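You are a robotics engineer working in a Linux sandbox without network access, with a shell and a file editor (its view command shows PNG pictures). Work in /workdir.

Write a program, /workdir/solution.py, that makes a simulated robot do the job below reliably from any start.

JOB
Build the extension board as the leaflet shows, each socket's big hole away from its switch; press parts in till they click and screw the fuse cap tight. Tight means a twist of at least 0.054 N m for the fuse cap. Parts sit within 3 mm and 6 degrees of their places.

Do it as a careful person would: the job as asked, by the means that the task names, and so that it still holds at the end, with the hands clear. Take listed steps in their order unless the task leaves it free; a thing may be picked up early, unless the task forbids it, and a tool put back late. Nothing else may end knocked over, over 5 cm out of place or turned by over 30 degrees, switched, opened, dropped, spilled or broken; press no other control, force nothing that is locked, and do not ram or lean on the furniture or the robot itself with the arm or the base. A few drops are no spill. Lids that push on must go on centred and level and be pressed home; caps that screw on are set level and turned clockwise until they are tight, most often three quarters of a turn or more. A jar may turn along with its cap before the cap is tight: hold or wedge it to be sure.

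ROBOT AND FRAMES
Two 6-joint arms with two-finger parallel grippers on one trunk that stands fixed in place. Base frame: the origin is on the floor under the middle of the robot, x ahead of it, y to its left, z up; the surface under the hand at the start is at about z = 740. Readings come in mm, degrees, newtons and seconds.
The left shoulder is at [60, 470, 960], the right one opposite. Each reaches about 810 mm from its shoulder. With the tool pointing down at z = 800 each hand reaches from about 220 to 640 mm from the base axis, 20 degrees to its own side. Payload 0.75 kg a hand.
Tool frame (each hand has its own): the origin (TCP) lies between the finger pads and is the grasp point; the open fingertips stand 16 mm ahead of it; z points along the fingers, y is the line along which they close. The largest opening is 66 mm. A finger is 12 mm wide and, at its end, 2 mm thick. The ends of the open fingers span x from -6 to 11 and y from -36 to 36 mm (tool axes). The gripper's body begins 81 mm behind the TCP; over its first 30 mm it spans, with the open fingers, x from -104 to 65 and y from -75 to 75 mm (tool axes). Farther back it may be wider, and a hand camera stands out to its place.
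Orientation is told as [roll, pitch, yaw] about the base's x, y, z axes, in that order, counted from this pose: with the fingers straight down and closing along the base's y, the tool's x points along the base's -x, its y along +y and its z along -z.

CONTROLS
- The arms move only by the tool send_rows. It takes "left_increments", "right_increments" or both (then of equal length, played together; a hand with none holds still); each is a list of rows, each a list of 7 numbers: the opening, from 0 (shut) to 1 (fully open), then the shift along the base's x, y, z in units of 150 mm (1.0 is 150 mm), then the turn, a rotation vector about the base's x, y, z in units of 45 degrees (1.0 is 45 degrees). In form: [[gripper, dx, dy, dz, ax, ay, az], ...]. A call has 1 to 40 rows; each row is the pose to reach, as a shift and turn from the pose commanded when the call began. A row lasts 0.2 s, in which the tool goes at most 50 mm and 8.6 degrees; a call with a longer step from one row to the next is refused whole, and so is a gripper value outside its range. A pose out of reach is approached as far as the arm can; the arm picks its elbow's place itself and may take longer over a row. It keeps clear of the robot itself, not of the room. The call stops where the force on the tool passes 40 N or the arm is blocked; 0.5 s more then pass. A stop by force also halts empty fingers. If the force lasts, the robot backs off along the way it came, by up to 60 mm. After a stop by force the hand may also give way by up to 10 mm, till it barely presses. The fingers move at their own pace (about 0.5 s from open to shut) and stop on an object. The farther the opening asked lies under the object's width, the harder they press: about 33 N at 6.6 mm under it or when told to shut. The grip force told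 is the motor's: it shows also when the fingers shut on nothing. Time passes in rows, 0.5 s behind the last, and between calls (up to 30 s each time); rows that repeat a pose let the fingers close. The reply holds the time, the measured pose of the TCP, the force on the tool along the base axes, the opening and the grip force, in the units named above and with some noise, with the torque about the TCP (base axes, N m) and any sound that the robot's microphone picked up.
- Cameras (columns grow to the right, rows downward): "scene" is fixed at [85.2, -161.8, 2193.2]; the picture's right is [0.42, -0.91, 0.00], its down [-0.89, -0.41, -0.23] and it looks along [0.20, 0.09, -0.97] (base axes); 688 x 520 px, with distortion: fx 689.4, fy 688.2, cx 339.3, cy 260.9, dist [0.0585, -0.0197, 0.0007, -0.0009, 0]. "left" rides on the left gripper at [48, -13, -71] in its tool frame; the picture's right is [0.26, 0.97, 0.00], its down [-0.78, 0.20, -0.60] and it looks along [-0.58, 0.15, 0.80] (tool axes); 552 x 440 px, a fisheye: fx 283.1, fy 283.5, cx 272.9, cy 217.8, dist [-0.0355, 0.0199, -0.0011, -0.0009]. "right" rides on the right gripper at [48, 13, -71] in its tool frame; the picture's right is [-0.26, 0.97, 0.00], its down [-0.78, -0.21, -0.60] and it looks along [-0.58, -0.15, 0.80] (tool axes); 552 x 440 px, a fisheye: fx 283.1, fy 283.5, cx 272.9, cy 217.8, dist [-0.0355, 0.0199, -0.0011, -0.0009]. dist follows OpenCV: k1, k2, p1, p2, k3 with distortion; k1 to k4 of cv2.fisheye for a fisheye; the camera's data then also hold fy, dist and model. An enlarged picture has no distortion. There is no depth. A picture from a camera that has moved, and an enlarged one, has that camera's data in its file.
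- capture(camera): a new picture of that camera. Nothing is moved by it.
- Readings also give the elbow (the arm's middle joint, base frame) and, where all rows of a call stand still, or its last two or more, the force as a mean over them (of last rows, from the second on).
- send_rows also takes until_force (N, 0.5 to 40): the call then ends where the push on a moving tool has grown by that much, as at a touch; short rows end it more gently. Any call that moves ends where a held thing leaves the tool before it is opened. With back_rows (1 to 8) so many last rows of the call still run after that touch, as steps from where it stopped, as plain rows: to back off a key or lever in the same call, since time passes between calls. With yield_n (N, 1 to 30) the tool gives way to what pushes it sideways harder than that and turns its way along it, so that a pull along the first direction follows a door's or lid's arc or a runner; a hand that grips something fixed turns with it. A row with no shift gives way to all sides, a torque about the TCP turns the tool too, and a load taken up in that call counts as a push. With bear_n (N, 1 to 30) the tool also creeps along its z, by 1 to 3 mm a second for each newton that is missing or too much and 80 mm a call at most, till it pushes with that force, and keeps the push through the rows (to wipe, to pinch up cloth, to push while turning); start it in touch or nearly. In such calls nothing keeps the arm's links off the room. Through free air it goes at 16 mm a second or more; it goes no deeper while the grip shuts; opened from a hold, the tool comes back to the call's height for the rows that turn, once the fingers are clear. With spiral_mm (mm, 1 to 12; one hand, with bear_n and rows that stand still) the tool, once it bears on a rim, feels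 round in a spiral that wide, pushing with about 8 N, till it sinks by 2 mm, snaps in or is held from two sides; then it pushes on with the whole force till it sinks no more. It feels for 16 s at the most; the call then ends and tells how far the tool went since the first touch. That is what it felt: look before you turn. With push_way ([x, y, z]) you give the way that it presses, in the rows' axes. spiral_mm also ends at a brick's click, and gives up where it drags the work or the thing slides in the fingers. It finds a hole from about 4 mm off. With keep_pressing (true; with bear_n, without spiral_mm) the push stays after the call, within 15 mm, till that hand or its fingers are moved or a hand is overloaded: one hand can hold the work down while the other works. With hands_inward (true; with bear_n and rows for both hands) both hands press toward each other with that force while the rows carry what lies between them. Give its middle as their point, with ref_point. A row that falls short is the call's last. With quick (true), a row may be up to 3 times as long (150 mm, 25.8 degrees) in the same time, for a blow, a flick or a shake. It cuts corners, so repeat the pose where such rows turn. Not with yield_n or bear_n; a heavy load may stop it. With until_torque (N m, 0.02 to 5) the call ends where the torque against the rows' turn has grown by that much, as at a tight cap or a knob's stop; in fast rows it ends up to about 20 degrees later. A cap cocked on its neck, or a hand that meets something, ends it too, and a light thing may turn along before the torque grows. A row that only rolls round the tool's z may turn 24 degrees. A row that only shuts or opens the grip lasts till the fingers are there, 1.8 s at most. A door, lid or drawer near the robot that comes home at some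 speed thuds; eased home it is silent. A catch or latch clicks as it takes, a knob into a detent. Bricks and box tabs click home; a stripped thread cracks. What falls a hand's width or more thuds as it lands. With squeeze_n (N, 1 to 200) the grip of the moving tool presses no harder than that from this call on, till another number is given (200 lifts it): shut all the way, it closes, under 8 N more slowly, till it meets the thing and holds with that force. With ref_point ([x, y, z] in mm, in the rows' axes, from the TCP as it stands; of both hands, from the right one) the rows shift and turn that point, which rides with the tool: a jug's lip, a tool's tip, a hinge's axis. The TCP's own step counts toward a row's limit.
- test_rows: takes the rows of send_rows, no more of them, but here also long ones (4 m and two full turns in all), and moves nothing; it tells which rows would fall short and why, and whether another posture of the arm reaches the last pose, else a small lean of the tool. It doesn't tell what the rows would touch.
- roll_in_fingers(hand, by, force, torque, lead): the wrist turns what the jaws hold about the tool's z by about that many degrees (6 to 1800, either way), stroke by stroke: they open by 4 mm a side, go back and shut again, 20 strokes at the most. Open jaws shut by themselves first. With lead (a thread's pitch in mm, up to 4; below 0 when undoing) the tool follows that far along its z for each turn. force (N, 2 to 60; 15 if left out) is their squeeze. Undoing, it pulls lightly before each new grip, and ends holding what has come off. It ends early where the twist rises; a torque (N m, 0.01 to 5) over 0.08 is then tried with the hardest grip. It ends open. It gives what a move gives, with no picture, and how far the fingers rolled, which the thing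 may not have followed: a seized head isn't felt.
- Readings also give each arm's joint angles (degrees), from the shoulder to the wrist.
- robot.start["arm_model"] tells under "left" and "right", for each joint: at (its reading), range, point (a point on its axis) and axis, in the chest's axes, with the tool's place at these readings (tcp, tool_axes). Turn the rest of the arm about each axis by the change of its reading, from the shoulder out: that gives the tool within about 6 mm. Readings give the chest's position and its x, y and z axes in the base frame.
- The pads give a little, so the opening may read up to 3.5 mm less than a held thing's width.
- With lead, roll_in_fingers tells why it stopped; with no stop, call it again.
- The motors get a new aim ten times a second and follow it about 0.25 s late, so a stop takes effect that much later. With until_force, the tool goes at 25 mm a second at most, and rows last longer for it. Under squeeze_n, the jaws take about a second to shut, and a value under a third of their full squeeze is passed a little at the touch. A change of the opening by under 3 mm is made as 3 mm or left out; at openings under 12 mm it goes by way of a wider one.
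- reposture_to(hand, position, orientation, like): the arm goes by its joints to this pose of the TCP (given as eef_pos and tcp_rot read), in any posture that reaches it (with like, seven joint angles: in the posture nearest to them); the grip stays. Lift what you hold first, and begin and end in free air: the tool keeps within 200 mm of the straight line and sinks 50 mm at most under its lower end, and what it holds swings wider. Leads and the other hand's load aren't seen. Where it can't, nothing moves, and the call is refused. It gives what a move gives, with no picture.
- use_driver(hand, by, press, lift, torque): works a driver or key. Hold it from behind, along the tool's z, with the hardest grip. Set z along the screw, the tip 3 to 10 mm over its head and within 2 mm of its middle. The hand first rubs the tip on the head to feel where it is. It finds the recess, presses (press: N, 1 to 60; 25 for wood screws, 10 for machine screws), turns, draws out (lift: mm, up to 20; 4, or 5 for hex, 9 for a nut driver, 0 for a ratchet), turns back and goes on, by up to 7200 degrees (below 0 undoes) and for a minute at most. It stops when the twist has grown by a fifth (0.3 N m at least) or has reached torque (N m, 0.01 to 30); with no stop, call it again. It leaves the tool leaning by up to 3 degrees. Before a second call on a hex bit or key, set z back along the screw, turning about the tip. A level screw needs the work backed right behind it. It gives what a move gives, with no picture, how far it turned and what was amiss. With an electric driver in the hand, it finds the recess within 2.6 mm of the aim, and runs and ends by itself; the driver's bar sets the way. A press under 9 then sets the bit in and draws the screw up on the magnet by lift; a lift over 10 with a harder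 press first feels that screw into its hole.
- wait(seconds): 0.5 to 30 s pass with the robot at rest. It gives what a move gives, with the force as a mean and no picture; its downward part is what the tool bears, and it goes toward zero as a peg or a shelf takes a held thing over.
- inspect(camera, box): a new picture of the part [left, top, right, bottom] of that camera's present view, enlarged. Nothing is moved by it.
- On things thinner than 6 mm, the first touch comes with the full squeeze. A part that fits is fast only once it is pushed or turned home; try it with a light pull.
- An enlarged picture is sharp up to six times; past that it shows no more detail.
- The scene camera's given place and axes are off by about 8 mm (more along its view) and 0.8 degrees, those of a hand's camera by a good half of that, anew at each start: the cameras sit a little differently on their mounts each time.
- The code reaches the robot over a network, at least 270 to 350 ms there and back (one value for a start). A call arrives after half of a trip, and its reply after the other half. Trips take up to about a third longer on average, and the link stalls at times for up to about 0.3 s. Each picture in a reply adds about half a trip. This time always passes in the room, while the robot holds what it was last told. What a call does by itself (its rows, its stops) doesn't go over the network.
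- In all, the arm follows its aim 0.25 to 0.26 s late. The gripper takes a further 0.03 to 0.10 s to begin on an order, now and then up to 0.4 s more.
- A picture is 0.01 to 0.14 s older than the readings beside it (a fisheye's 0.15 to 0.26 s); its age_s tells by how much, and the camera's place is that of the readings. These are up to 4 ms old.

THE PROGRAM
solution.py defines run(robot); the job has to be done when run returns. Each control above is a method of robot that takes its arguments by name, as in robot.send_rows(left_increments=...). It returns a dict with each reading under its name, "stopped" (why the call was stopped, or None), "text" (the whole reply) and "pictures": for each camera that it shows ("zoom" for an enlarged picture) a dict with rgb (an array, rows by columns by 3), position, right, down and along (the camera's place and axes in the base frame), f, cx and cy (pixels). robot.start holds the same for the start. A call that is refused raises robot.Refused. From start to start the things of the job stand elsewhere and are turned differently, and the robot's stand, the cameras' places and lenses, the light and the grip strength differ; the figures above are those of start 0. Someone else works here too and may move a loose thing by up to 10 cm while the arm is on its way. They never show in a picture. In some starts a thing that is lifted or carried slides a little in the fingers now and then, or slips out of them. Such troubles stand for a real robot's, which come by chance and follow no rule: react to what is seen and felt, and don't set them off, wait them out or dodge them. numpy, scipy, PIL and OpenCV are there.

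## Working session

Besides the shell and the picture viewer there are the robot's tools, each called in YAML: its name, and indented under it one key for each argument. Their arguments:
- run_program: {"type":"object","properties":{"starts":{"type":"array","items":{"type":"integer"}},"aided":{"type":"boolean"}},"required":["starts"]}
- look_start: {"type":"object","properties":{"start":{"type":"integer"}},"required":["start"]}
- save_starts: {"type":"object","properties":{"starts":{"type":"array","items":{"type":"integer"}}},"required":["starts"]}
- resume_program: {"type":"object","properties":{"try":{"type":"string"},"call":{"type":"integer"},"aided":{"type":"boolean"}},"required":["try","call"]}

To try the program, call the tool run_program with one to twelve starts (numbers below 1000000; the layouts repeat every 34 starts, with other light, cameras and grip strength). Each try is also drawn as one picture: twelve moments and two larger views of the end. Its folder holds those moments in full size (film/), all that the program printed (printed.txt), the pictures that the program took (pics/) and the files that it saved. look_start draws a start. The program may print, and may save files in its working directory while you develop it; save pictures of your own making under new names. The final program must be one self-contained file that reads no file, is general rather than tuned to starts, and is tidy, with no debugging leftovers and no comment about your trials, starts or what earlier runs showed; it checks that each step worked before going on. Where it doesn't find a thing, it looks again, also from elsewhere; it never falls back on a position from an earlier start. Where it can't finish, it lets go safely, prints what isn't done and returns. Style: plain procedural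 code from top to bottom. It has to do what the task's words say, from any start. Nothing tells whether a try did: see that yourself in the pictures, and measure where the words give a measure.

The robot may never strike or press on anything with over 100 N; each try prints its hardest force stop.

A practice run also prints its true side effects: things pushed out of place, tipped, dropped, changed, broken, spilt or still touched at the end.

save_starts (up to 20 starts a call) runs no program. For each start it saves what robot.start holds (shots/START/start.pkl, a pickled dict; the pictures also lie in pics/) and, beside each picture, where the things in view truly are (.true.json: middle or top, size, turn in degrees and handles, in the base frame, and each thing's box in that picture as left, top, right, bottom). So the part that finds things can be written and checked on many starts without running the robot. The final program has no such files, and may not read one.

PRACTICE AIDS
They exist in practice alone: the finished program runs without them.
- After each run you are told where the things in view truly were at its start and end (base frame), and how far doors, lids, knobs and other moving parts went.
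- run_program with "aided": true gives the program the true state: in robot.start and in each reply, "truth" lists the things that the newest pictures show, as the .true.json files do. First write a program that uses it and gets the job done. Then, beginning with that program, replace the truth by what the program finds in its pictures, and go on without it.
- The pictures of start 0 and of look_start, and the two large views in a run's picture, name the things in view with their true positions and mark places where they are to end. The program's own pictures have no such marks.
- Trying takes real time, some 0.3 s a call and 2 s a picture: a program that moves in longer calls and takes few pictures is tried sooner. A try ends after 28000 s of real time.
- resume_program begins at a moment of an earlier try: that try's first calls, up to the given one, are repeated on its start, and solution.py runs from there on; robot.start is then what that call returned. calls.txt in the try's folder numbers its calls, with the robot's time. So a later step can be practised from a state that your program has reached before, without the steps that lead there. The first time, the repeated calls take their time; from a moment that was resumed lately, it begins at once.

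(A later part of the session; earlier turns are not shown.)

View /workdir/runs/064_start42/film.png

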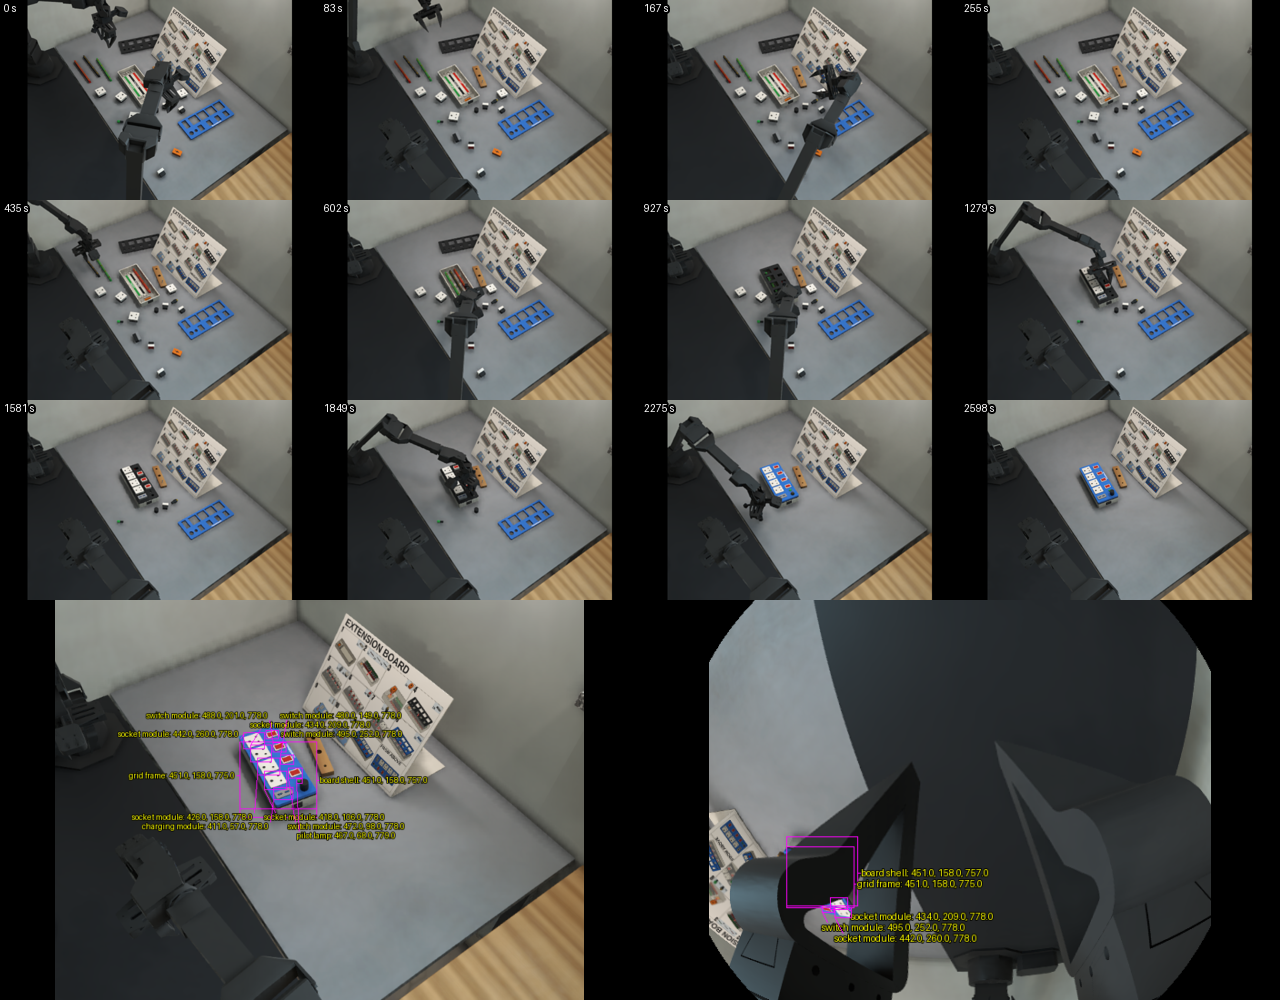

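```bash
cd /workdir && cp -r src src_bak_064 && cat src/10_shapes.py src/15_parts.py src/20_vision.py
```

```text
# ---------------------------------------------------------------- solid models

NEAR = 12.0
COLOURS = {name: np.array(rgb, float) for name, rgb in {
    "table": (125, 125, 123), "shaded table": (103, 103, 102), "white": (210, 205, 195), "ivory": (185, 181, 168),
    "floor": (156, 152, 140), "shade": (68, 67, 63), "clip": (165, 160, 147), "grey": (135, 135, 135),
    "dark": (45, 46, 46), "black": (28, 28, 28), "steel": (170, 168, 165), "red": (175, 45, 36),
    "rocker": (155, 48, 42), "green": (52, 140, 65), "blue": (58, 110, 180), "orange": (195, 108, 38),
    "brass": (120, 92, 28), "wood": (146, 108, 66)}.items()}
OPPONENT = np.array([[0.58, 1.0, 0.6], [0.58, -1.0, 0.6], [0.58, 0.0, -1.2]], np.float32)


def rectangle(length, width, x=0.0, y=0.0, radius=0.0):
    corners = []
    for k, (sx, sy) in enumerate(((1, 1), (-1, 1), (-1, -1), (1, -1))):
        for angle in np.linspace(0, 90, 4 if radius > 2 else 2) if radius else (0,):
            corners.append((x + sx * (length / 2 - radius) + radius * np.cos((90 * k + angle) * DEG),
                            y + sy * (width / 2 - radius) + radius * np.sin((90 * k + angle) * DEG)))
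    return np.array(corners)


def circle(diameter, x=0.0, y=0.0):
    angles = np.arange(24) * 15 * DEG
    return np.c_[np.cos(angles), np.sin(angles)] * diameter * 0.503 + (x, y)


def level(outline, z):
    return np.c_[outline, np.full(len(outline), z)]


def patch(outline, z, colour):
    """A printed mark: one face that looks upward. A face is (rings, colour, starts a surface)."""
    return [([level(outline, z + 0.1)], colour, True)]


def walls(low, high, colour):
    """The faces between two rings; those that meet at a slight angle make one surface."""
    faces = []
    for k in range(len(low)):
        j = (k + 1) % len(low)
        corner = angle_between(low[k] - low[k - 1], low[j] - low[k]) > 35
        faces.append(([np.array([low[k], low[j], high[j], high[k]])], colour, corner or k == 0))
    return faces


def prism(outline, bottom, top, colour, holes=()):
    rings = [outline] + [hole[::-1] for hole in holes]
    faces = [([level(ring, top) for ring in rings], colour, True),
             ([level(ring[::-1], bottom) for ring in rings], colour, True)]
    for ring in rings:
        faces += walls(level(ring, bottom), level(ring, top), colour)
    return faces


def lathe(profile, x=0.0, y=0.0):
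    """A round part from (diameter, height, colour of the face that ends there), going up its outside."""
    rings = [level(circle(diameter, x, y), z) for diameter, z, _ in profile]
    faces = [([rings[0][::-1]], profile[0][2], True), ([rings[-1]], profile[-1][2], True)]
    for low, high, (diameter, z, colour) in zip(rings, rings[1:], profile[1:]):
        if low[0, 2] == z:
            faces.append(([low, high[::-1]] if low[0, 0] > high[0, 0] else [high[::-1], low], colour, True))
        else:
            faces += walls(low, high, colour)
    return faces


def placed(faces, T):
    return [([apply(T, ring) for ring in rings], colour, new) for rings, colour, new in faces]


def solid(faces):
    """Packs faces into the arrays that are drawn."""
    points, slices, normals, count = [], [], [], 0
    for rings, _, _ in faces:
        normal = np.cross(rings[0], np.roll(rings[0], -1, 0)).sum(0)
        normals.append(normal / norm(normal))
        slices.append([])
        for ring in rings:
            slices[-1].append(slice(count, count + len(ring)))
            points.append(ring)
            count += len(ring)
    return {"points": np.vstack(points), "rings": slices, "normals": np.array(normals),
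            "starts": np.array([rings[0].start for rings in slices]),
            "colours": np.array([COLOURS[colour] for _, colour, _ in faces]),
            "shiny": np.array([colour == "steel" for _, colour, _ in faces]),
            "surfaces": np.cumsum([new for _, _, new in faces]) - 1}


# ---------------------------------------------------------------- the parts
# The board's frame has its origin under the middle of the shell, x along its length away from the
# surge guard and y toward the sockets. Each part's frame has its origin under its middle.

COLUMNS = (-56, -4, 48, 100)
RAIL_PLACES = {"live rail": (-27, "red"), "neutral rail": (0, "dark"), "earth rail": (27, "green")}
SHELL_WALL = prism(rectangle(268, 112, radius=4.8), 0, 34, "ivory", [rectangle(260.3, 104.3)])


def shell_faces():
    faces = SHELL_WALL + prism(rectangle(260.8, 104.8), 0.5, 6, "floor")
    for y, colour in RAIL_PLACES.values():
        faces += patch(rectangle(168, 12, 20, y), 6, colour)
        for end in (1, -1):
            faces += prism(rectangle(3, 18.5, 20 + end * 102, y), 6, 13, "clip")
            for side in (1, -1):
                faces += prism(rectangle(14, 2.8, 20 + end * 93.7, y + side * 8), 6, 13, "clip")
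    faces += prism(rectangle(30.7, 46.5, -108), 6, 11.6, "clip", [rectangle(25, 41, -108)])
    return faces + patch(rectangle(22, 36, -108), 6, "orange")


def rail_faces(colour):
    faces = prism(rectangle(200, 12), 0, 3.5, colour) + prism(rectangle(196, 7.7), 3.5, 15.3, colour)
    faces += patch(rectangle(188, 2.2), 15.3, "brass")
    for k in range(4):
        faces += prism(rectangle(9, 5.4, (k - 1.5) * 52), 15.3, 16, "brass")
    return faces


def plate_holes(socket, switch, charger, holder, lamp):
    holes = [rectangle(*charger, -106, 24), circle(holder, -113, -30), circle(lamp, -86, -30)]
    for x in COLUMNS:
        holes += [rectangle(*socket, x, 24), rectangle(*switch, x, -30)]
    return holes


def module_faces(body, head, colour):
    """The edges are slightly rounded, so the boxes are drawn a trifle smaller than they are."""
    return (prism(rectangle(*np.subtract(body, 0.4)), 0.1, 16, "dark")
            + prism(rectangle(*np.subtract(head, 0.2), radius=1.1), 16, 27.9, colour))


def charger_faces():
    faces = module_faces((18, 40), (22, 45), "grey")
    for y in (9.5, -9.5):
        faces += patch(rectangle(7, 13.6, 0, y), 27.9, "white") + patch(rectangle(5.4, 12, 0, y), 28, "black")
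    return faces


FUSE_IN_BLOCK = at(55, 0, 4)


def block_faces():
    return prism(rectangle(159.8, 35.8, radius=1.5), 0, 16, "wood",
                 [circle(11.4, -55), circle(15.2, 0), circle(8.3, 55)])


# Sections of a finger in the tool's frame: z, its span in x, and its span outward from the pad.
FINGER = np.array([(16, -2.2, 7.8, 0, 1.7), (-14, -13.4, 13.5, 3.1, 15.6), (-35, -30, 26, 4, 25),
                   (-80, -33, 28, 4, 30)])


def finger_faces(opening):
    """The two fingers in the tool's frame, a little larger than they are."""
    faces = []
    for side in (1, -1):
        rings = []
        for z, x0, x1, y0, y1 in FINGER + (1, -1.2, 1.2, -0.8, 1):
            low, high = sorted((side * (opening / 2 + y0), side * (opening / 2 + y1)))
            rings.append(np.array([(x1, high, z), (x0, high, z), (x0, low, z), (x1, low, z)]))
        faces += [([rings[0]], "black", True)]
        for end, root in zip(rings, rings[1:]):
            faces += walls(root, end, "black")
    return faces


FACES = {
    "shell": shell_faces(),
    **{name: rail_faces(colour) for name, (_, colour) in RAIL_PLACES.items()},
    "surge guard": prism(rectangle(23.8, 39.8, radius=1.2), 0.1, 15.9, "orange"),
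    "frame": prism(rectangle(268, 112, radius=4.5), 5, 11, "dark",
                   plate_holes((37, 41), (19, 26), (19, 41), 15, 11)),
    "charger": charger_faces(),
    "socket": module_faces((36, 40), (44, 45), "white") + patch(circle(8.3, 0, 11.7), 27.9, "black")
    + patch(circle(5.9, 9.5, -10.5), 27.9, "black") + patch(circle(5.9, -9.5, -10.5), 27.9, "black"),
    "switch": module_faces((18, 25), (22, 30), "white") + prism(rectangle(15.8, 23.8), 27.9, 28.9, "rocker"),
    "holder": lathe([(11.6, 0, "dark"), (14, 1.2, "dark"), (14, 16, "dark"), (19.6, 16, "dark"), (19.6, 28, "dark"),
                     (12.1, 28, "dark"), (12.1, 36, "brass")]) + patch(circle(7), 36, "black"),
    "lamp": lathe([(8.2, 0, "dark"), (10, 1, "dark"), (10, 16, "dark"), (14, 16, "green"), (14, 28.4, "green"),
                   (11.1, 30, "green")]),
    "cover": prism(rectangle(268, 112, radius=4.8), 0, 10, "blue",
                   plate_holes((45.4, 46.4), (23.4, 31.4), (23.4, 46.4), 21, 15)),
    "fuse": lathe([(4.8, 0, "steel"), (6, 0.6, "steel"), (6, 7, "steel"), (5.8, 7.1, "white"), (5.8, 24.9, "white"),
                   (6, 25, "steel"), (6, 31.4, "steel"), (4.8, 32, "steel")]),
    "cap": lathe([(22.3, 0, "dark"), (22.3, 22.3, "dark"), (20.4, 23.3, "dark")]),
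    "block": block_faces(),
}
MODELS = {name: solid(faces) for name, faces in FACES.items()}


# ---------------------------------------------------------------- drawing and fitting models

def project(picture, points):
    """Pixels and depths of points in the base frame."""
    X = apply(inv(picture["pose"]), points)
    depth = np.maximum(X[..., 2], 1e-3)
    return picture["f"] * X[..., :2] / depth[..., None] + picture["centre"], X[..., 2]


def clip_near(ring):
    """The part of a polygon (camera frame) that lies in front of the camera."""
    ahead = ring[:, 2] > NEAR
    if ahead.all() or not ahead.any():
        return ring[ahead]
    kept = []
    for a, b in zip(ring, np.roll(ring, -1, 0)):
        if a[2] > NEAR:
            kept.append(a)
        if (a[2] > NEAR) != (b[2] > NEAR):
            kept.append(a + (b - a) * (NEAR - a[2]) / (b[2] - a[2]))
    return np.array(kept)


def draw(picture, things, window):
    """Draws (model, pose) pairs: the inverse depth and the face number of each pixel.

    Also gives the colour, the thing and the surface of each face; face 0 is the background.
    """
    x0, y0, x1, y1 = window
    f, centre = picture["f"], picture["centre"] - (x0, y0)
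    size = np.array([x1 - x0, y1 - y0])
    nearness = np.zeros(size[::-1], np.float32)
    faces = np.zeros(size[::-1], np.int32)
    ray_x, ray_y = ((np.arange(size[k], dtype=np.float32) - np.float32(centre[k])) / np.float32(f)
                    for k in (0, 1))
    colours, owners, surfaces = [COLOURS["shaded table"][None]], [[-1]], [[-1]]
    first = 1
    for number, (model, T) in enumerate(things):
        M = inv(picture["pose"]) @ T
        X = apply(M, model["points"])
        normals = model["normals"] @ M[:3, :3].T
        starts = model["starts"]
        offsets = np.sum(normals * X[starts], 1)
        pixels = f * X[:, :2] / np.maximum(X[:, 2:], NEAR) + centre
        low, high = np.minimum.reduceat(pixels, starts), np.maximum.reduceat(pixels, starts)
        cut = np.minimum.reduceat(X[:, 2], starts) <= NEAR
        shown = (offsets < -0.02) & (np.maximum.reduceat(X[:, 2], starts) > NEAR)
        shown &= cut | ((high > 0).all(1) & (low < size).all(1))
        for k in np.flatnonzero(shown):
            if cut[k]:
                rings = [clip_near(X[ring]) for ring in model["rings"][k]]
                rings = [f * ring[:, :2] / ring[:, 2:] + centre for ring in rings if len(ring)]
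                low[k], high[k] = rings[0].min(0), rings[0].max(0)
            else:
                rings = [pixels[ring] for ring in model["rings"][k]]
            left, top = max(int(low[k, 0]), 0), max(int(low[k, 1]), 0)
            right, bottom = min(int(high[k, 0]) + 2, size[0]), min(int(high[k, 1]) + 2, size[1])
            if right <= left or bottom <= top:
                continue
            mask = np.zeros((bottom - top, right - left), np.uint8)
            cv2.fillPoly(mask, [np.rint((ring - (left, top)) * 16).astype(np.int32) for ring in rings],
                         1, shift=4)
            a, b, c = (normals[k] / offsets[k]).astype(np.float32)
            plane = (a * ray_x[left:right] + c) + (b * ray_y[top:bottom, None])
            np.minimum(plane, np.float32(1 / max(X[model["rings"][k][0], 2].min(), NEAR)), out=plane)
            front = mask.view(bool) & (plane > nearness[top:bottom, left:right])
            np.copyto(nearness[top:bottom, left:right], plane, where=front)
            np.copyto(faces[top:bottom, left:right], first + k, where=front)
        light = 0.47 + 0.53 * np.maximum(model["normals"] @ T[2, :3], -0.3)
        colours.append(model["colours"] * light[:, None])
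        owners.append(np.full(len(starts), number))
        surfaces.append(model["surfaces"] + first)
        first += len(starts)
    return nearness, faces, np.vstack(colours), np.concatenate(owners), np.concatenate(surfaces)


def model_edges(picture, model, T, others=(), margin=0, count=500):
    """Points on the edges of a model that the picture should show, given what hides them.

    Gives the points (model frame), the edges' normals in the picture and the colours on the
    side that each normal points away from and toward.
    """
    height, width = picture["rgb"].shape[:2]
    pixels, depth = project(picture, apply(T, model["points"]))
    low, high = np.array([-margin, -margin]), np.array([width + margin, height + margin])
    if depth.min() > NEAR:
        low, high = np.maximum(low, pixels.min(0) - 8), np.minimum(high, pixels.max(0) + 8)
    if (high - low < 12).any() or depth.max() < NEAR:
        return None
    window = (*low.astype(int), *high.astype(int))
    nearness, faces, colours, owners, surfaces = draw(picture, [(model, T), *others], window)
    surface = surfaces[faces]
    border = np.zeros(surface.shape, bool)
    border[:, :-1] = surface[:, 1:] != surface[:, :-1]
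    across = np.zeros(surface.shape, bool)
    across[:-1] = surface[1:] != surface[:-1]
    border |= across
    border[:5], border[-5:], border[:, :5], border[:, -5:] = False, False, False, False
    v, u = np.nonzero(border)
    v2, u2 = v + across[v, u], u + ~across[v, u]
    second = nearness[v2, u2] > nearness[v, u]
    v, v2, u, u2 = (np.where(second, b, a) for a, b in ((v, v2), (v2, v), (u, u2), (u2, u)))
    own = np.flatnonzero(owners[faces[v, u]] == 0)
    rng = np.random.default_rng(0)
    own = rng.permutation(own)[:4 * count]
    if len(own) < 10:
        return None
    v, u, v2, u2 = v[own], u[own], v2[own], u2[own]
    dy, dx = (grid.ravel() for grid in np.mgrid[-4:5, -4:5])
    weights = np.exp(-(dx ** 2 + dy ** 2) / 10.0)
    patch = surface[v[:, None] + dy.clip(-3, 3), u[:, None] + dx.clip(-3, 3)]
    inner, outer = patch == surface[v, u][:, None], patch == surface[v2, u2][:, None]
    normals = ((outer * 1.0 - inner) * weights) @ np.c_[dx, dy]
    length = np.linalg.norm(normals, axis=1)
    normals /= length[:, None] + 1e-9
    sides = []
    for way in (-2, 2):
        sides.append(faces[np.rint(v + way * normals[:, 1]).astype(int),
                           np.rint(u + way * normals[:, 0]).astype(int)])
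    inside, outside = colours[sides[0]], colours[sides[1]]
    contrast = np.linalg.norm(outside - inside, axis=1) / np.linalg.norm(outside + inside + 30, axis=1)
    shiny = np.isin(sides, np.flatnonzero(model["shiny"]) + 1).any(0)
    keep = np.flatnonzero((length > 12) & ((contrast > 0.07) | shiny))
    if len(keep) < 10:
        return None
    direction = (heading(normals[keep]) // 20 % 9).astype(int)
    keep = keep[np.argsort(rng.random(len(keep)) * np.bincount(direction)[direction] ** 0.6)[:count]]
    rays = np.c_[(np.c_[u, v] + window[:2] - picture["centre"]) / picture["f"], np.ones(len(u))]
    points = apply(inv(T) @ picture["pose"], rays[keep] / nearness[v, u][keep, None])
    return {"points": points, "normals": normals[keep], "inside": inside[keep], "outside": outside[keep],
            "faint": contrast[keep] < 0.2, "shiny": shiny[keep]}


def sample(image, pixels):
    pixels = pixels.astype(np.float32)
    return cv2.remap(image, pixels[..., 0], pixels[..., 1], cv2.INTER_LINEAR,
                     borderMode=cv2.BORDER_REPLICATE)


def edge_strength(before, after, edges):
    """How much a step in colour is like the expected one, from 0 to 1.

    Light can reverse a faint step, and shiny metal can show any colour.
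    """
    expected = (edges["outside"] - edges["inside"]) @ OPPONENT
    expected /= np.linalg.norm(expected, axis=1, keepdims=True) + 1e-9
    step = (after - before) @ OPPONENT
    along = np.einsum("nkc,nc->nk", step, expected.astype(np.float32))
    along = np.maximum(along, along * np.float32(-0.6 * edges["faint"][:, None]))
    size = np.linalg.norm(step, axis=2) + 1e-3
    along[edges["shiny"]] = size[edges["shiny"]]
    relative = along * (along / size) ** 2 / ((before + after).mean(2) + 40)
    return relative / (relative + 0.06), along


def find_edges(picture, edges, pixels, reach):
    """The best matching edge along each normal: its offset in pixels and its strength."""
    steps = np.arange(-reach - 2, reach + 3)
    profile = sample(picture["smooth"], pixels[:, None] + edges["normals"][:, None] * steps[:, None])
    strength, slope = edge_strength(profile[:, :-2], profile[:, 2:], edges)
    peak = (slope[:, 1:-1] >= slope[:, :-2]) & (slope[:, 1:-1] > slope[:, 2:])
    merit = strength[:, 1:-1] * peak * np.exp(-0.7 * (steps[2:-2] / reach) ** 2)
    best = merit.argmax(1)
    rows = np.arange(len(best))
    a, b, c = (slope[rows, best + k] for k in range(3))
    offset = best - reach + 0.5 * (a - c) / np.minimum(a - 2 * b + c, -1e-6)
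    height, width = picture["rgb"].shape[:2]
    seen = ((pixels > 3) & (pixels < (width - 4, height - 4))).all(1) & (profile.sum(2).min(1) > 1)
    found = seen & (merit[rows, best] > 0.1)
    return np.where(found, offset, 99.0), np.where(found, strength[rows, best + 1], 0.0), seen


def pixel_motion(picture, T, points):
    """Pixels of model points, and how they move with a twist of the model."""
    arms = points @ T[:3, :3].T
    pixels, depth = project(picture, arms + T[:3, 3])
    axes = picture["pose"][:3, :3].T
    slopes = (pixels - picture["centre"]) / picture["f"]
    by_shift = (axes[:2] - slopes[:, :, None] * axes[2]) * (picture["f"] / depth)[:, None, None]
    return pixels, np.concatenate([by_shift, np.cross(arms[:, None], by_shift) * DEG], 2)


def refine(picture, model, T, prior, covariance, others=(), reaches=(12, 6, 3)):
    """Moves a model onto its edges in the picture; the prior holds what they leave open.

    A seventh unknown lets the model swell by a tenth of a mm, so that a small part's size says
    little about its distance.
    """
    stiffness = np.linalg.inv(block_diag(covariance, 0.1 ** 2))
    for reach in reaches:
        edges = model_edges(picture, model, T, others)
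        if edges is None:
            return None
        for cutoff in np.geomspace(reach + 1, reach / 2 + 0.5, 5):
            pixels, motion = pixel_motion(picture, T, edges["points"])
            offset, strength, seen = find_edges(picture, edges, pixels, reach)
            J = np.einsum("nk,nkj->nj", edges["normals"], motion)
            zoom, outward = np.linalg.norm(J[:, :3], axis=1), pixels - pixels.mean(0)
            J = np.c_[J, np.sum(edges["normals"] * outward, 1) * zoom / np.sqrt(outward.var(0).sum())]
            weight = strength * np.maximum(1 - (offset / cutoff) ** 2, 0) ** 2
            weight *= min(1, 60 / len(weight)) / ((0.2 * reach) ** 2 + (0.1 * zoom) ** 2)
            information = J.T @ (J * weight[:, None]) + stiffness
            pull = J.T @ (weight * offset) + stiffness[:, :6] @ twist_to(T, prior)
            T = nudged(T, np.linalg.solve(information, pull)[:6])
    return {**judge(picture, edges, T), "covariance": np.linalg.inv(information)[:6, :6]}


def judge(picture, edges, T):
    """Scores a pose by the share of the model's edges that the picture shows right there."""
    pixels, depth = project(picture, apply(T, edges["points"]))
    offset, strength, seen = find_edges(picture, edges, pixels, 3)
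    matched = (np.abs(offset) < np.hypot(1.4, 0.18 * picture["f"] / depth)) * np.minimum(strength / 0.35, 1)
    return {"pose": T, "score": matched.sum() / max(seen.sum(), 10), "edges": edges, "matched": matched}


def rough_poses(picture, model, prior, covariance, others=(), count=3):
    """Tries many poses out of the prior's spread and gives the few that match best."""
    edges = model_edges(picture, model, prior, others, margin=40, count=120)
    if edges is None:
        return []
    pixels, motion = pixel_motion(picture, prior, edges["points"])
    J = np.einsum("nk,nkj->nj", edges["normals"], motion)
    root = np.linalg.cholesky(covariance)
    _, sizes, axes = np.linalg.svd(J @ root / np.sqrt(len(J)), full_matrices=False)
    basis = root @ axes.T
    rng = np.random.default_rng(0)
    blur = float(np.clip(np.prod(np.maximum(sizes[:3], 3)) ** (1 / 3) / 2.5, 2.5, 12))
    tries = rng.normal(size=(2000, 6)) * np.where(sizes > blur, 1.25, 0.5)
    height, width = picture["rgb"].shape[:2]
    for _ in range(3):
        moved = pixels[:, None] + np.einsum("nkj,hj->nhk", motion @ basis, tries)
        side = edges["normals"][:, None] * blur
        strength = edge_strength(sample(picture["smooth"], moved - side),
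                                 sample(picture["smooth"], moved + side), edges)[0]
        seen = ((moved > 0) & (moved < (width, height))).all(2)
        merit = np.where(seen, strength, 0.2).mean(0) - 0.003 * (tries ** 2).sum(1)
        ranked = tries[np.argsort(-merit)]
        best = []
        while len(best) < 6 and len(ranked):
            best.append(ranked[0])
            ranked = ranked[np.linalg.norm((ranked - ranked[0]) * sizes, axis=1) > 1.5 * blur]
        jitter = rng.normal(size=(600, 6)) * np.minimum(0.7 * blur / (sizes + 1e-6), 0.7)
        jitter[:len(best)] = 0
        tries = np.resize(best, (600, 6)) + jitter
        blur = max(0.55 * blur, 2.0)
    return [nudged(prior, basis @ z) for z in best[:count]]


def locate(picture, model, prior, covariance, others=(), good=0.8, reaches=(12, 6, 3)):
    """The pose of a model in a picture, near the prior; None if it is not in view."""
    fits = []
    for T in rough_poses(picture, model, prior, covariance, others):
        fit = refine(picture, model, T, prior, covariance, others, reaches)
        if fit:
            fits.append(fit)
            if fit["score"] > good:
                break
    return max(fits, key=lambda fit: fit["score"], default=None)
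```

```bash
cd /workdir && cat src/30_arms.py src/40_looking.py src/45_finding.py
```

```text
# ---------------------------------------------------------------- the arms
# Joint angles are those that the motors read. An arm's calibration turns them into true poses.
# The joints are soft, so a motor's aim has to lead the joint by its friction, sag and load.

SHOULDERS = {"left": np.array([60.0, 470.0, 960.0]), "right": np.array([60.0, -470.0, 960.0])}
CAMERA_PLACES = {"left": (48, -12.7, -71), "right": (48, 12.7, -71)}
UPPER_ARM = np.array([59.55, 0.0, 300.0])
FOREARM, WRIST = 300.0, 199.8
DOWN = np.diag([-1.0, 1.0, -1.0])
LOWEST = np.array([-165.0, -25.0, 20.0, -130.0, 16.0, -166.0])
HIGHEST = np.array([165.0, 71.5, 165.0, 130.0, 119.0, 166.0])
STIFFNESS = np.array([43.0, 265.0, 227.0, 10.0, 37.0, 10.0])
FULL_OPENING = 66.0


def forward(hand, q):
    R = rz(q[..., 0]) @ ry(q[..., 1])
    p = SHOULDERS[hand] + R @ UPPER_ARM
    R = R @ ry(q[..., 2])
    p = p + R[..., 2] * FOREARM
    R = R @ rz(q[..., 3]) @ ry(q[..., 4]) @ rz(q[..., 5])
    return pose(R, p + R[..., 2] * WRIST)


def backward(hand, T):
    """The joint angles for a pose, with the elbow up; the arm is stretched if it is too far."""
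    wrist = T[..., :3, 3] - T[..., :3, 2] * WRIST - SHOULDERS[hand]
    upper, crank = np.hypot(UPPER_ARM[0], UPPER_ARM[2]), np.arctan2(UPPER_ARM[0], UPPER_ARM[2])
    cosine = np.clip(((wrist ** 2).sum(-1) - upper ** 2 - FOREARM ** 2) / (2 * upper * FOREARM), -1, 1)
    bend = np.arccos(cosine)
    lean = (np.arctan2(np.hypot(wrist[..., 0], wrist[..., 1]), wrist[..., 2]) - crank
            - np.arctan2(FOREARM * np.sin(bend), upper + FOREARM * cosine))
    q = [heading(wrist), lean / DEG, (bend + crank) / DEG]
    M = ry(-q[1] - q[2]) @ rz(-q[0]) @ T[..., :3, :3]
    return np.stack(q + [heading(M[..., 2]), np.arccos(np.clip(M[..., 2, 2], -1, 1)) / DEG,
                         heading(M[..., 2, :2] * (-1, 1))], -1)


def leeway(q):
    """How far the joint angles lie within their ranges."""
    return np.minimum(q - LOWEST, HIGHEST - q).min(-1)


def true_pose(arm, q):
    return arm["foot"] @ forward(arm["hand"], q + arm["offsets"])


def tool_pose(arm):
    return true_pose(arm, arm["joints"])


def held_pose(arm):
    return tool_pose(arm) @ arm["in hand"]


def joints_for(arm, T):
    return backward(arm["hand"], inv(arm["foot"]) @ T) - arm["offsets"]


def lag(q, way):
    """By how much the aims lead the joints while these move this way (-1 to 1 for each)."""
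    load = 0.84 * np.sin((q[1] + 11) * DEG) + 0.62 * np.sin((q[1] + q[2]) * DEG)
    load += 0.07 * (ry(q[1] + q[2]) @ rz(q[3]) @ ry(q[4]))[0, 2]
    friction = np.array([0.15, 0.15 + 0.6 * abs(load), 0.36, 0.17, 0.21, 0.1])
    return np.array([0, -0.03 - load, -0.42, 0, 0, 0]) + friction * way


def strain(arm, q, point, force):
    """By how much the aims lead the joints while this point of the tool pushes with a force."""
    local = apply(inv(true_pose(arm, q)), point)
    motion = (apply(true_pose(arm, q + np.eye(6) * 0.01), local[None])[:, 0] - point) / (10 * DEG)
    return motion @ force / STIFFNESS / DEG


def given_pose(picture):
    axes = np.array([picture["right"], picture["down"], picture["along"]]).T
    return pose(Rotation.from_matrix(axes).as_matrix(), picture["position"])


def read_pose(reply, hand):
    roll, pitch, yaw = reply[hand + "_tcp_rot"]
    return pose(rz(yaw) @ ry(pitch) @ rx(roll) @ DOWN, reply[hand + "_eef_pos"])


def take_readings(world, reply):
    for hand, arm in world["arms"].items():
        arm["joints"] = backward(hand, read_pose(reply, hand))
        arm["opening"] = reply[hand + "_opening"]
        arm["force"] = np.array(reply[hand + "_wrist_force"])
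    return reply


def new_arm(start, hand):
    """The camera's given place is shifted against the tool's reading, by the same amount in all postures."""
    lens, read = start["pictures"][hand], read_pose(start, hand)
    camera = pose((inv(read) @ given_pose(lens))[:3, :3], CAMERA_PLACES[hand])
    return {"hand": hand, "offsets": np.zeros(6), "foot": np.eye(4), "lens error": np.eye(4), "lens": lens,
            "camera": camera, "camera shift": (given_pose(lens) - read @ camera)[:3, 3],
            "bias": np.zeros(6), "grip": FULL_OPENING, "held": None, "clicks": 0}


def reposture(world, arm, q):
    """Goes to joint angles through free air. Afterwards the commanded pose is known again."""
    T = forward(arm["hand"], q)
    sign = -1 if arm["hand"] == "left" else 1
    reply = world["robot"].reposture_to(
        hand=arm["hand"], position=T[:3, 3].tolist(),
        orientation=Rotation.from_matrix(T[:3, :3] @ DOWN).as_euler("xyz", degrees=True).tolist(),
        like=[float(angle) for angle in (sign * q[0], q[1], 0, q[2], sign * q[3], q[4], sign * q[5])])
    arm.update(aim=q, target=q, way=np.zeros(6), unsure=False)
    return take_readings(world, reply)


def play(world, arm, aims, **options):
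    """Sends the motors through these aims, one to a row or more where the step is long."""
    hand = arm["hand"]
    path = [arm["aim"]]
    for q in aims:
        count = 1
        while True:
            steps = np.linspace(path[-1], q, count + 1)
            poses = forward(hand, steps)
            twists = [twist_to(A, B) for A, B in zip(poses, poses[1:])]
            longest = max(max(norm(twist[:3]) / 46, norm(twist[3:]) / 8.2) for twist in twists)
            if longest <= 1:
                break
            count = max(count + 1, int(count * longest))
        path += list(steps[1:])
    for first in range(0, len(path) - 1, 40):
        poses = forward(hand, np.array(path[first:first + 41]))
        rows = [[arm["grip"] / FULL_OPENING, *(twist_to(poses[0], T) / np.repeat((150, 45), 3)).tolist()]
                for T in poses[1:]]
        reply = take_readings(world, world["robot"].send_rows(**{hand + "_increments": rows}, **options))
        arm["aim"] = path[first + len(rows)]
        arm["clicks"] += reply["text"].count("snap")
        if reply["stopped"] or "out of reach" in reply["text"]:
            arm.update(aim=arm["joints"], target=arm["joints"], way=np.zeros(6), unsure=True)
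            break
    return reply


# ---------------------------------------------------------------- pictures

def make_picture(rgb, f, centre, T):
    return {"rgb": rgb, "f": f, "centre": np.asarray(centre, float), "pose": T,
            "smooth": cv2.GaussianBlur(rgb.astype(np.float32), (0, 0), 1.0)}


def enlarge(world, camera, lens, points, largest):
    """Enlarged pictures that hold these points (camera frame), each of so many pixels' width at most."""
    points = points[points[:, 2] > NEAR]
    if not len(points):
        return []
    slopes = points[:, :2] / points[:, 2:]
    radius = np.linalg.norm(slopes, axis=1, keepdims=True) + 1e-9
    if camera == "scene":
        slopes = slopes * (1 + lens["dist"][0] * np.minimum(radius, 1) ** 2)
    else:
        slopes = slopes * np.arctan(radius) / radius
    pixels = slopes * lens["f"] + (lens["cx"], lens["cy"])
    size = np.array(lens["rgb"].shape[1::-1])
    low, high = np.maximum(pixels.min(0), 0), np.minimum(pixels.max(0), size)
    if (high - low < 12).any():
        return []
    xs, ys = (np.linspace(a, b - 12, int((b - a) / largest) + 2).astype(int).tolist() for a, b in zip(low, high))
    zooms = [world["robot"].inspect(camera=camera, box=[x0, y0, x1 + 12, y1 + 12])["pictures"]["zoom"]
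             for x0, x1 in zip(xs, xs[1:]) for y0, y1 in zip(ys, ys[1:])]
    return [make_picture(zoom["rgb"], zoom["f"], (zoom["cx"] - 0.5, zoom["cy"] - 0.5), given_pose(zoom))
            for zoom in zooms]


def lens_matrix(picture):
    (cx, cy), f = picture["centre"], picture["f"]
    return np.array([[f, 0, cx], [0, f, cy], [0, 0, 1]]) @ picture["pose"][:3, :3].T


def joined(pictures, view, size):
    """Pictures that were taken from one place, as another view from there of this width and height."""
    total, weight = np.zeros((*size[::-1], 3), np.float32), np.zeros(size[::-1], np.float32)
    for picture in pictures:
        H = lens_matrix(view) @ np.linalg.inv(lens_matrix(picture))
        inner = np.pad(np.ones(np.array(picture["rgb"].shape[:2]) - 4, np.uint8), 2)
        share = cv2.warpPerspective(cv2.distanceTransform(inner, cv2.DIST_L1, 3) ** 2, H, size.tolist())
        total += cv2.warpPerspective(picture["rgb"], H, size.tolist()) * share[..., None]
        weight += share
    view = make_picture((total / (weight[..., None] + 1e-6)).astype(np.uint8), view["f"], view["centre"], view["pose"])
    return {**view, "covered": weight > 0.5}


def panorama(pictures):
    """Joins enlarged parts of one camera's view."""
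    slopes = np.vstack([([(0, 0), picture["rgb"].shape[1::-1]] - picture["centre"]) / picture["f"] for picture in pictures])
    slopes = np.clip(slopes, -1.7, 1.7)
    f = min(max(picture["f"] for picture in pictures), 1150 / np.ptp(slopes, axis=0).max())
    view = {"f": f, "centre": -slopes.min(0) * f, "pose": pictures[-1]["pose"]}
    return joined(pictures, view, (np.ptp(slopes, axis=0) * f).astype(int))


def hand_picture(world, arm, points, largest=330):
    pictures = enlarge(world, arm["hand"], arm["lens"], apply(inv(tool_pose(arm) @ arm["camera"]), points), largest)
    if not pictures:
        raise Setback(f"the {arm['hand']} camera doesn't look at the work")
    picture = panorama(pictures) if len(pictures) > 1 else pictures[0]
    read, given = forward(arm["hand"], arm["joints"]), shifted(picture["pose"], -arm["camera shift"])
    creep = (given - read @ arm["camera"])[:3, 3]
    arm["joints"] = backward(arm["hand"], shifted(read, creep))
    picture["mounted"] = inv(forward(arm["hand"], arm["joints"])) @ given
    picture["pose"] = tool_pose(arm) @ arm["lens error"] @ picture["mounted"]
    return picture


def fingers(arm):
    """The fingers as a thing that hides others."""
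    return solid(finger_faces(arm["opening"])), tool_pose(arm)


def surroundings(kind, T, margin):
    low, high = bounds(kind)
    return apply(T, box_corners(low - margin, high + margin))


def box_corners(low, high):
    return np.array([(x, y, z) for x in (low[0], high[0]) for y in (low[1], high[1]) for z in (low[2], high[2])])


def top_view(pictures, low, high):
    """Joins pictures that were taken from one place into a view straight down, a pixel to a mm of table."""
    eye = pictures[0]["pose"][:3, 3]
    view = {"f": eye[2] - TABLE, "centre": (np.array(high) - eye[:2])[::-1],
            "pose": pose(np.array([[0, -1, 0], [-1, 0, 0], [0, 0, -1.0]]), eye)}
    return joined(pictures, view, np.subtract(high, low).astype(int)[::-1])


WORK_LOW, WORK_HIGH = (150, -580), (810, 800)


def scene_tiles(world):
    lens, tiles = world["robot"].start["pictures"]["scene"], []
    xs, ys = np.linspace(WORK_LOW[0], WORK_HIGH[0], 3), np.linspace(WORK_LOW[1], WORK_HIGH[1], 5)
    for x0, x1 in zip(xs, xs[1:]):
        for y0, y1 in zip(ys, ys[1:]):
            corners = box_corners((x0 - 10, y0 - 10, TABLE), (x1 + 10, y1 + 10, TABLE))
            tiles += enlarge(world, "scene", lens, apply(inv(given_pose(lens)), corners), 1000)
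    return tiles


# ---------------------------------------------------------------- finding things on the table

COUNTS = {kind: 4 if kind in ("socket", "switch") else 1 for kind in MODELS}
LEAFLET_WIDTH = 430
STANDING = ("loose", "seated")
ROUND = ("holder", "lamp", "fuse", "cap")
PLATES = ("frame", "cover")
LONG = (*RAIL_PLACES, *PLATES)
# How each kind can rest: (tilt, turn about its own axis before the tilt), the usual way first.
RESTS = {kind: [(0, 0)] for kind in MODELS} | {kind: [(0, 0), (81.6, 90)] for kind in RAIL_PLACES} | {
    "switch": [(82.9, 0), (0, 0), (81.1, 90), (180, 0)],
    "charger": [(82.9, 0), (0, 0), (81.1, 90), (180, 0)],
    "socket": [(0, 0), (180, 0), (76, 0), (76, 180), (81.1, 90), (81.1, -90)],
    "surge guard": [(0, 0), (90, 0), (90, 90)],
    "holder": [(90, 0), (0, 0)], "lamp": [(90, 0), (0, 0), (180, 0)], "fuse": [(90, 0)], "cap": [(0, 0), (90, 0)]}


def bounds(kind):
    points = MODELS[kind]["points"]
    return points.min(0), points.max(0)


def middle(kind):
    return np.mean(bounds(kind), 0)


def body_points(kind, spacing):
    """Points all through the box that holds a part."""
    lines = (np.linspace(a, b, int((b - a) / spacing) + 2) for a, b in zip(*bounds(kind)))
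    return np.array(list(itertools.product(*lines)))


def resting(kind, rest):
    """The pose of a part that rests on z = 0, with its middle over the origin."""
    R = ry(rest[0]) @ rz(rest[1])
    lowest = 0 if kind == "frame" else (MODELS[kind]["points"] @ R[2]).min()
    return pose(R, (*-(R @ middle(kind))[:2], -lowest))


def centre_of(thing):
    return apply(thing["pose"], middle(thing["kind"]))


def tint(rgb):
    """How colours differ from the bare table's, in brightness and in hue."""
    return (np.sqrt(rgb / COLOURS["table"]) - 1).astype(np.float32) @ OPPONENT


def sharpened(contrast):
    """Weakens what has soft edges, as shadows have."""
    return contrast - 0.7 * cv2.GaussianBlur(contrast, (0, 0), 3, borderType=cv2.BORDER_CONSTANT)


def table_spot(view, pixel):
    eye = view["pose"][:3, 3]
    return eye[:2] - (pixel - view["centre"])[..., ::-1] * (eye[2] - TABLE) / view["f"]


def add_contrast(view):
    """Takes the light and the table's own colour out of a top view, and marks the table's top in it."""
    size = view["rgb"].shape[1::-1]
    small = cv2.resize(view["smooth"], None, fx=1 / 6, fy=1 / 6, interpolation=cv2.INTER_AREA) + 1
    covered = cv2.resize(view["covered"] * 1.0, small.shape[1::-1], interpolation=cv2.INTER_AREA) > 0.99
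    table = np.median(small[covered], 0) if covered.any() else COLOURS["table"]
    covered &= np.linalg.norm(tint(small / table * COLOURS["table"])[..., 1:], axis=2) < 0.1
    for tolerance in (0.3, 0.15, 0.1, 0.07):
        bare = (covered & (np.linalg.norm(tint(small / table * COLOURS["table"]), axis=2) < tolerance))[..., None]
        table = ((cv2.GaussianBlur(small * bare, (0, 0), 8) + 1e-3 * table)
                 / (cv2.GaussianBlur(np.float32(bare), (0, 0), 8)[..., None] + 1e-3))
    top = cv2.findNonZero(cv2.morphologyEx(np.uint8(bare), cv2.MORPH_OPEN, np.ones((5, 5))))
    view["on table"] = np.zeros(size[::-1], np.uint8)
    if top is not None:
        cv2.fillConvexPoly(view["on table"], cv2.convexHull(top) * 6 + 3, 1)
    view["contrast"] = tint(view["smooth"] / cv2.resize(table, size) * COLOURS["table"]) * view["covered"][..., None]
    return view


def template(view, model, T, border):
    """A part's expected contrast, the pixels that count (it and a border), and their window."""
    pixels = project(view, apply(T, model["points"]))[0]
    window = (*(pixels.min(0) - border - 1).astype(int), *(pixels.max(0) + border + 2).astype(int))
    _, faces, colours, _, _ = draw(view, [(model, T)], window)
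    mask = cv2.dilate(np.float32(faces > 0), cv2.getStructuringElement(cv2.MORPH_ELLIPSE, (2 * border + 1,) * 2))
    return cv2.GaussianBlur(tint(colours)[faces], (0, 0), 0.8) * mask[..., None], mask, window


def crop(image, window):
    x0, y0, x1, y1 = window
    return cv2.warpAffine(image, np.float32([[1, 0, -x0], [0, 1, -y0]]), (int(x1 - x0), int(y1 - y0)),
                          flags=cv2.INTER_NEAREST)


def likeness(view, model, T):
    """1 where the view shows just this part in this pose, 0 where it shows bare table."""
    expected, mask, window = template(view, model, T, 3)
    seen = crop(view["contrast"], window) * mask[..., None]
    expected *= np.maximum(crop(np.float32(view["covered"]), window), 0.5)[..., None]
    return 2 * np.sum(seen * expected) / (np.sum(seen ** 2) + np.sum(expected ** 2))


def candidates(view, model, rest, yaws):
    """Poses at which templates of a part in this resting pose match the view, the best first."""
    size = np.ptp(model["points"], axis=0)
    scale = 4 if size[1] > 100 else 3 if size[0] > 100 else 2
    contrast = sharpened(cv2.resize(view["contrast"], None, fx=1 / scale, fy=1 / scale, interpolation=cv2.INTER_AREA))
    coarse = {"f": view["f"] / scale, "centre": (view["centre"] + 0.5) / scale - 0.5, "pose": view["pose"]}
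    energy = (contrast ** 2).sum(2)
    allowed = cv2.resize(cv2.erode(view["on table"], np.ones((13, 13))), energy.shape[::-1],
                         interpolation=cv2.INTER_NEAREST)
    cell = int(coarse["f"] * min(8 / size[2], 0.5))
    found = []
    for v in range(0, energy.shape[0], cell):
        for u in range(0, energy.shape[1], cell):
            shape = np.array(energy[v:v + cell, u:u + cell].shape[::-1])
            if (energy * allowed)[max(v - 8, 0):v + cell + 8, max(u - 8, 0):u + cell + 8].max() < 0.05:
                continue
            spot = table_spot(coarse, (u, v) + shape // 2)
            scores = []
            for yaw in yaws:
                expected, mask, window = template(coarse, model, at(*spot, TABLE, yaw) @ rest, 2)
                expected = sharpened(expected) * mask[..., None]
                window = window + np.r_[-(shape // 2), shape - 1 - shape // 2]
                cross = cv2.matchTemplate(crop(contrast, window), expected, cv2.TM_CCORR)
                power = cv2.matchTemplate(crop(energy, window), mask, cv2.TM_CCORR)
                scores.append(2 * cross / (power + np.sum(expected ** 2)))
            best = np.max(scores, 0) * allowed[v:v + cell, u:u + cell]
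            for row, column in np.argwhere((best > 0.3) & (best == cv2.dilate(best, np.ones((9, 9))))):
                spot = table_spot(coarse, np.array([u + column, v + row]))
                yaw = yaws[np.argmax([score[row, column] for score in scores])]
                found.append((best[row, column], at(*spot, TABLE, yaw) @ rest))
    return [T for _, T in sorted(found, key=lambda match: -match[0])]


def lookalikes(kind, T):
    """This pose and those that look much like it."""
    if kind == "socket":
        return list(T @ pose(rz(np.arange(0, 360, 45))))
    if kind in RAIL_PLACES and T[2, 2] < 0.7:
        return [T, at(*apply(T, middle(kind))[:2], TABLE, heading(T[:3, 0]))]
    if kind == "block":
        return list(T @ pose(rz([0, 180])))
    if kind in ("charger", "switch") and abs(T[2, 2]) < 0.7:
        pivot = pose(p=apply(T, (0, 0, 8 if kind == "charger" else 22)))
        return [T, pivot @ pose(rz(180)) @ inv(pivot) @ T]
    return [T]


def matches(view, kind, model, rest, count):
    """The best few places of a part in a view, fitted to the edges there: (merit, pose) for each."""
    size = np.ptp(model["points"], axis=0)
    yaws = np.arange(0, 180 if kind in (*RAIL_PLACES, "surge guard") and rest[0] == 0 else 360,
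                     360 if kind in ROUND and rest[0] % 180 == 0 else 15 if size[0] < 100 else 3 if size[1] < 20 else 6)
    tried = []
    for T in candidates(view, model, resting(kind, rest), yaws):
        if len(tried) < count and all(norm((T - other)[:3, 3]) > size[0] / 5 + 4 for other in tried):
            tried.append(T)
    fits = [refine(view, model, T, T, spread((5, 5, 2), (1, 1, 8)), reaches=(6, 3, 2))
            for rough in tried for T in lookalikes(kind, rough)]
    if size[0] > 100:
        fits += [locate(view, model, T, spread((3, 3, 1), (0.6, 0.6, 2)), reaches=(3, 2)) for T in tried]
    return [((likeness(view, model, fit["pose"]) + fit["score"]) / 2, fit["pose"]) for fit in fits if fit]


def settled(kind, T, eye):
    """The nearest pose in which a part rests on the table, along the line of sight."""
    rest = min((resting(kind, rest) for rest in RESTS[kind]), key=lambda rest: rest_error(kind, rest, T))
    centre, height = apply(T, middle(kind)), TABLE + apply(rest, middle(kind))[2]
    centre = eye + (centre - eye) * (height - eye[2]) / (centre[2] - eye[2])
    if kind in ROUND:
        yaw = heading(T[:3, 2]) if abs(rest[2, 2]) < 0.5 else 0
    else:
        yaw = heading((T[:3, :3] @ rest[:3, :3].T)[:, 0])
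    return at(*centre[:2], TABLE, yaw) @ rest


def rest_error(kind, rest, T):
    return abs(rest[2, 2] - T[2, 2]) if kind in ROUND else norm(rest[2, :3] - T[2, :3])


def cover_up(view, outline):
    """Blanks what is explained already, so that no other part is found in it."""
    hull = cv2.convexHull(np.rint(outline).astype(np.int32))
    cv2.fillConvexPoly(view["contrast"], hull, (0, 0, 0))
    cv2.polylines(view["contrast"], [hull], True, (0, 0, 0), 3)


def silhouette(view, thing):
    return project(view, apply(thing["pose"], MODELS[thing["kind"]]["points"]))[0]


def find_leaflet(view):
    """The middle of the leaflet's foot, with x pointing behind it: the nearest long edge with light behind."""
    light = cv2.blur(view["contrast"][..., 0], (5, 1))
    edge = np.float32(np.roll(light, 2, 0) - np.roll(light, -2, 0) > 0.06)
    lines = []
    for yaw in np.arange(-20, 20, 0.5):
        x, y = np.mgrid[540:820, -500:800]
        spots = apply(at(0, 0, TABLE, yaw), np.stack([x, y, 0 * x], -1))
        cover = cv2.blur(cv2.remap(edge, project(view, spots)[0].astype(np.float32), None, cv2.INTER_NEAREST),
                         (LEAFLET_WIDTH, 1), borderType=cv2.BORDER_CONSTANT)
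        lines += [(cover[k].max(), at(0, 0, TABLE, yaw) @ at(x[k, 0], y[0, cover[k].argmax()], 0))
                  for k in np.argsort(-cover.max(1))[:12]]
    best = max(cover for cover, _ in lines)
    if best < 0.5:
        raise Setback("the leaflet isn't to be seen")
    return min((foot for cover, foot in lines if cover > 0.92 * best), key=lambda foot: foot[0, 3])


def fence_off(world, view):
    """Nothing is looked for at the robot's stand or the wall, nor on or behind the leaflet, which shows all parts."""
    side = LEAFLET_WIDTH / 2
    leaflet = apply(world["leaflet"], [(x, y, z) for x, z in ((5, 0), (400, 0), (75, 140)) for y in (-side, side)])
    wall = box_corners((0, world["wall"] - 20, TABLE), (1000, world["wall"] + 500, TABLE))
    for outline in (leaflet, wall, box_corners((0, -700, TABLE), (190, 900, TABLE))):
        cv2.fillConvexPoly(view["on table"], cv2.convexHull(np.rint(project(view, outline)[0]).astype(np.int32)), 0)


def find_things(view, wanted, rests=1):
    """Finds up to so many of each kind, in so many ways of resting. Large kinds could hide small ones."""
    found = []
    for kinds in (["shell"], ["cover", "frame", "block"], [*RAIL_PLACES, "socket"],
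                  ["surge guard", "switch", "holder", "charger", "lamp", "cap"], ["fuse"]):
        ranked = [(merit, T, kind, likeness(view, MODELS[kind], T))
                  for kind in kinds if wanted.get(kind) for rest in RESTS[kind][:rests]
                  for merit, T in matches(view, kind, MODELS[kind], rest, wanted[kind] + 11)]
        for merit, T, kind, whole in sorted(ranked, key=lambda match: -match[0]):
            lacking = sum(thing["kind"] == kind for thing in found) < wanted[kind]
            if lacking and merit > (0.55 if kind == "shell" else 0.6) and likeness(view, MODELS[kind], T) > whole - 0.1:
                found.append({"kind": kind, "pose": settled(kind, T, view["pose"][:3, 3]), "state": "loose",
                              "doubted": merit < 0.8, "merit": merit})
                cover_up(view, silhouette(view, found[-1]))
    return found
```

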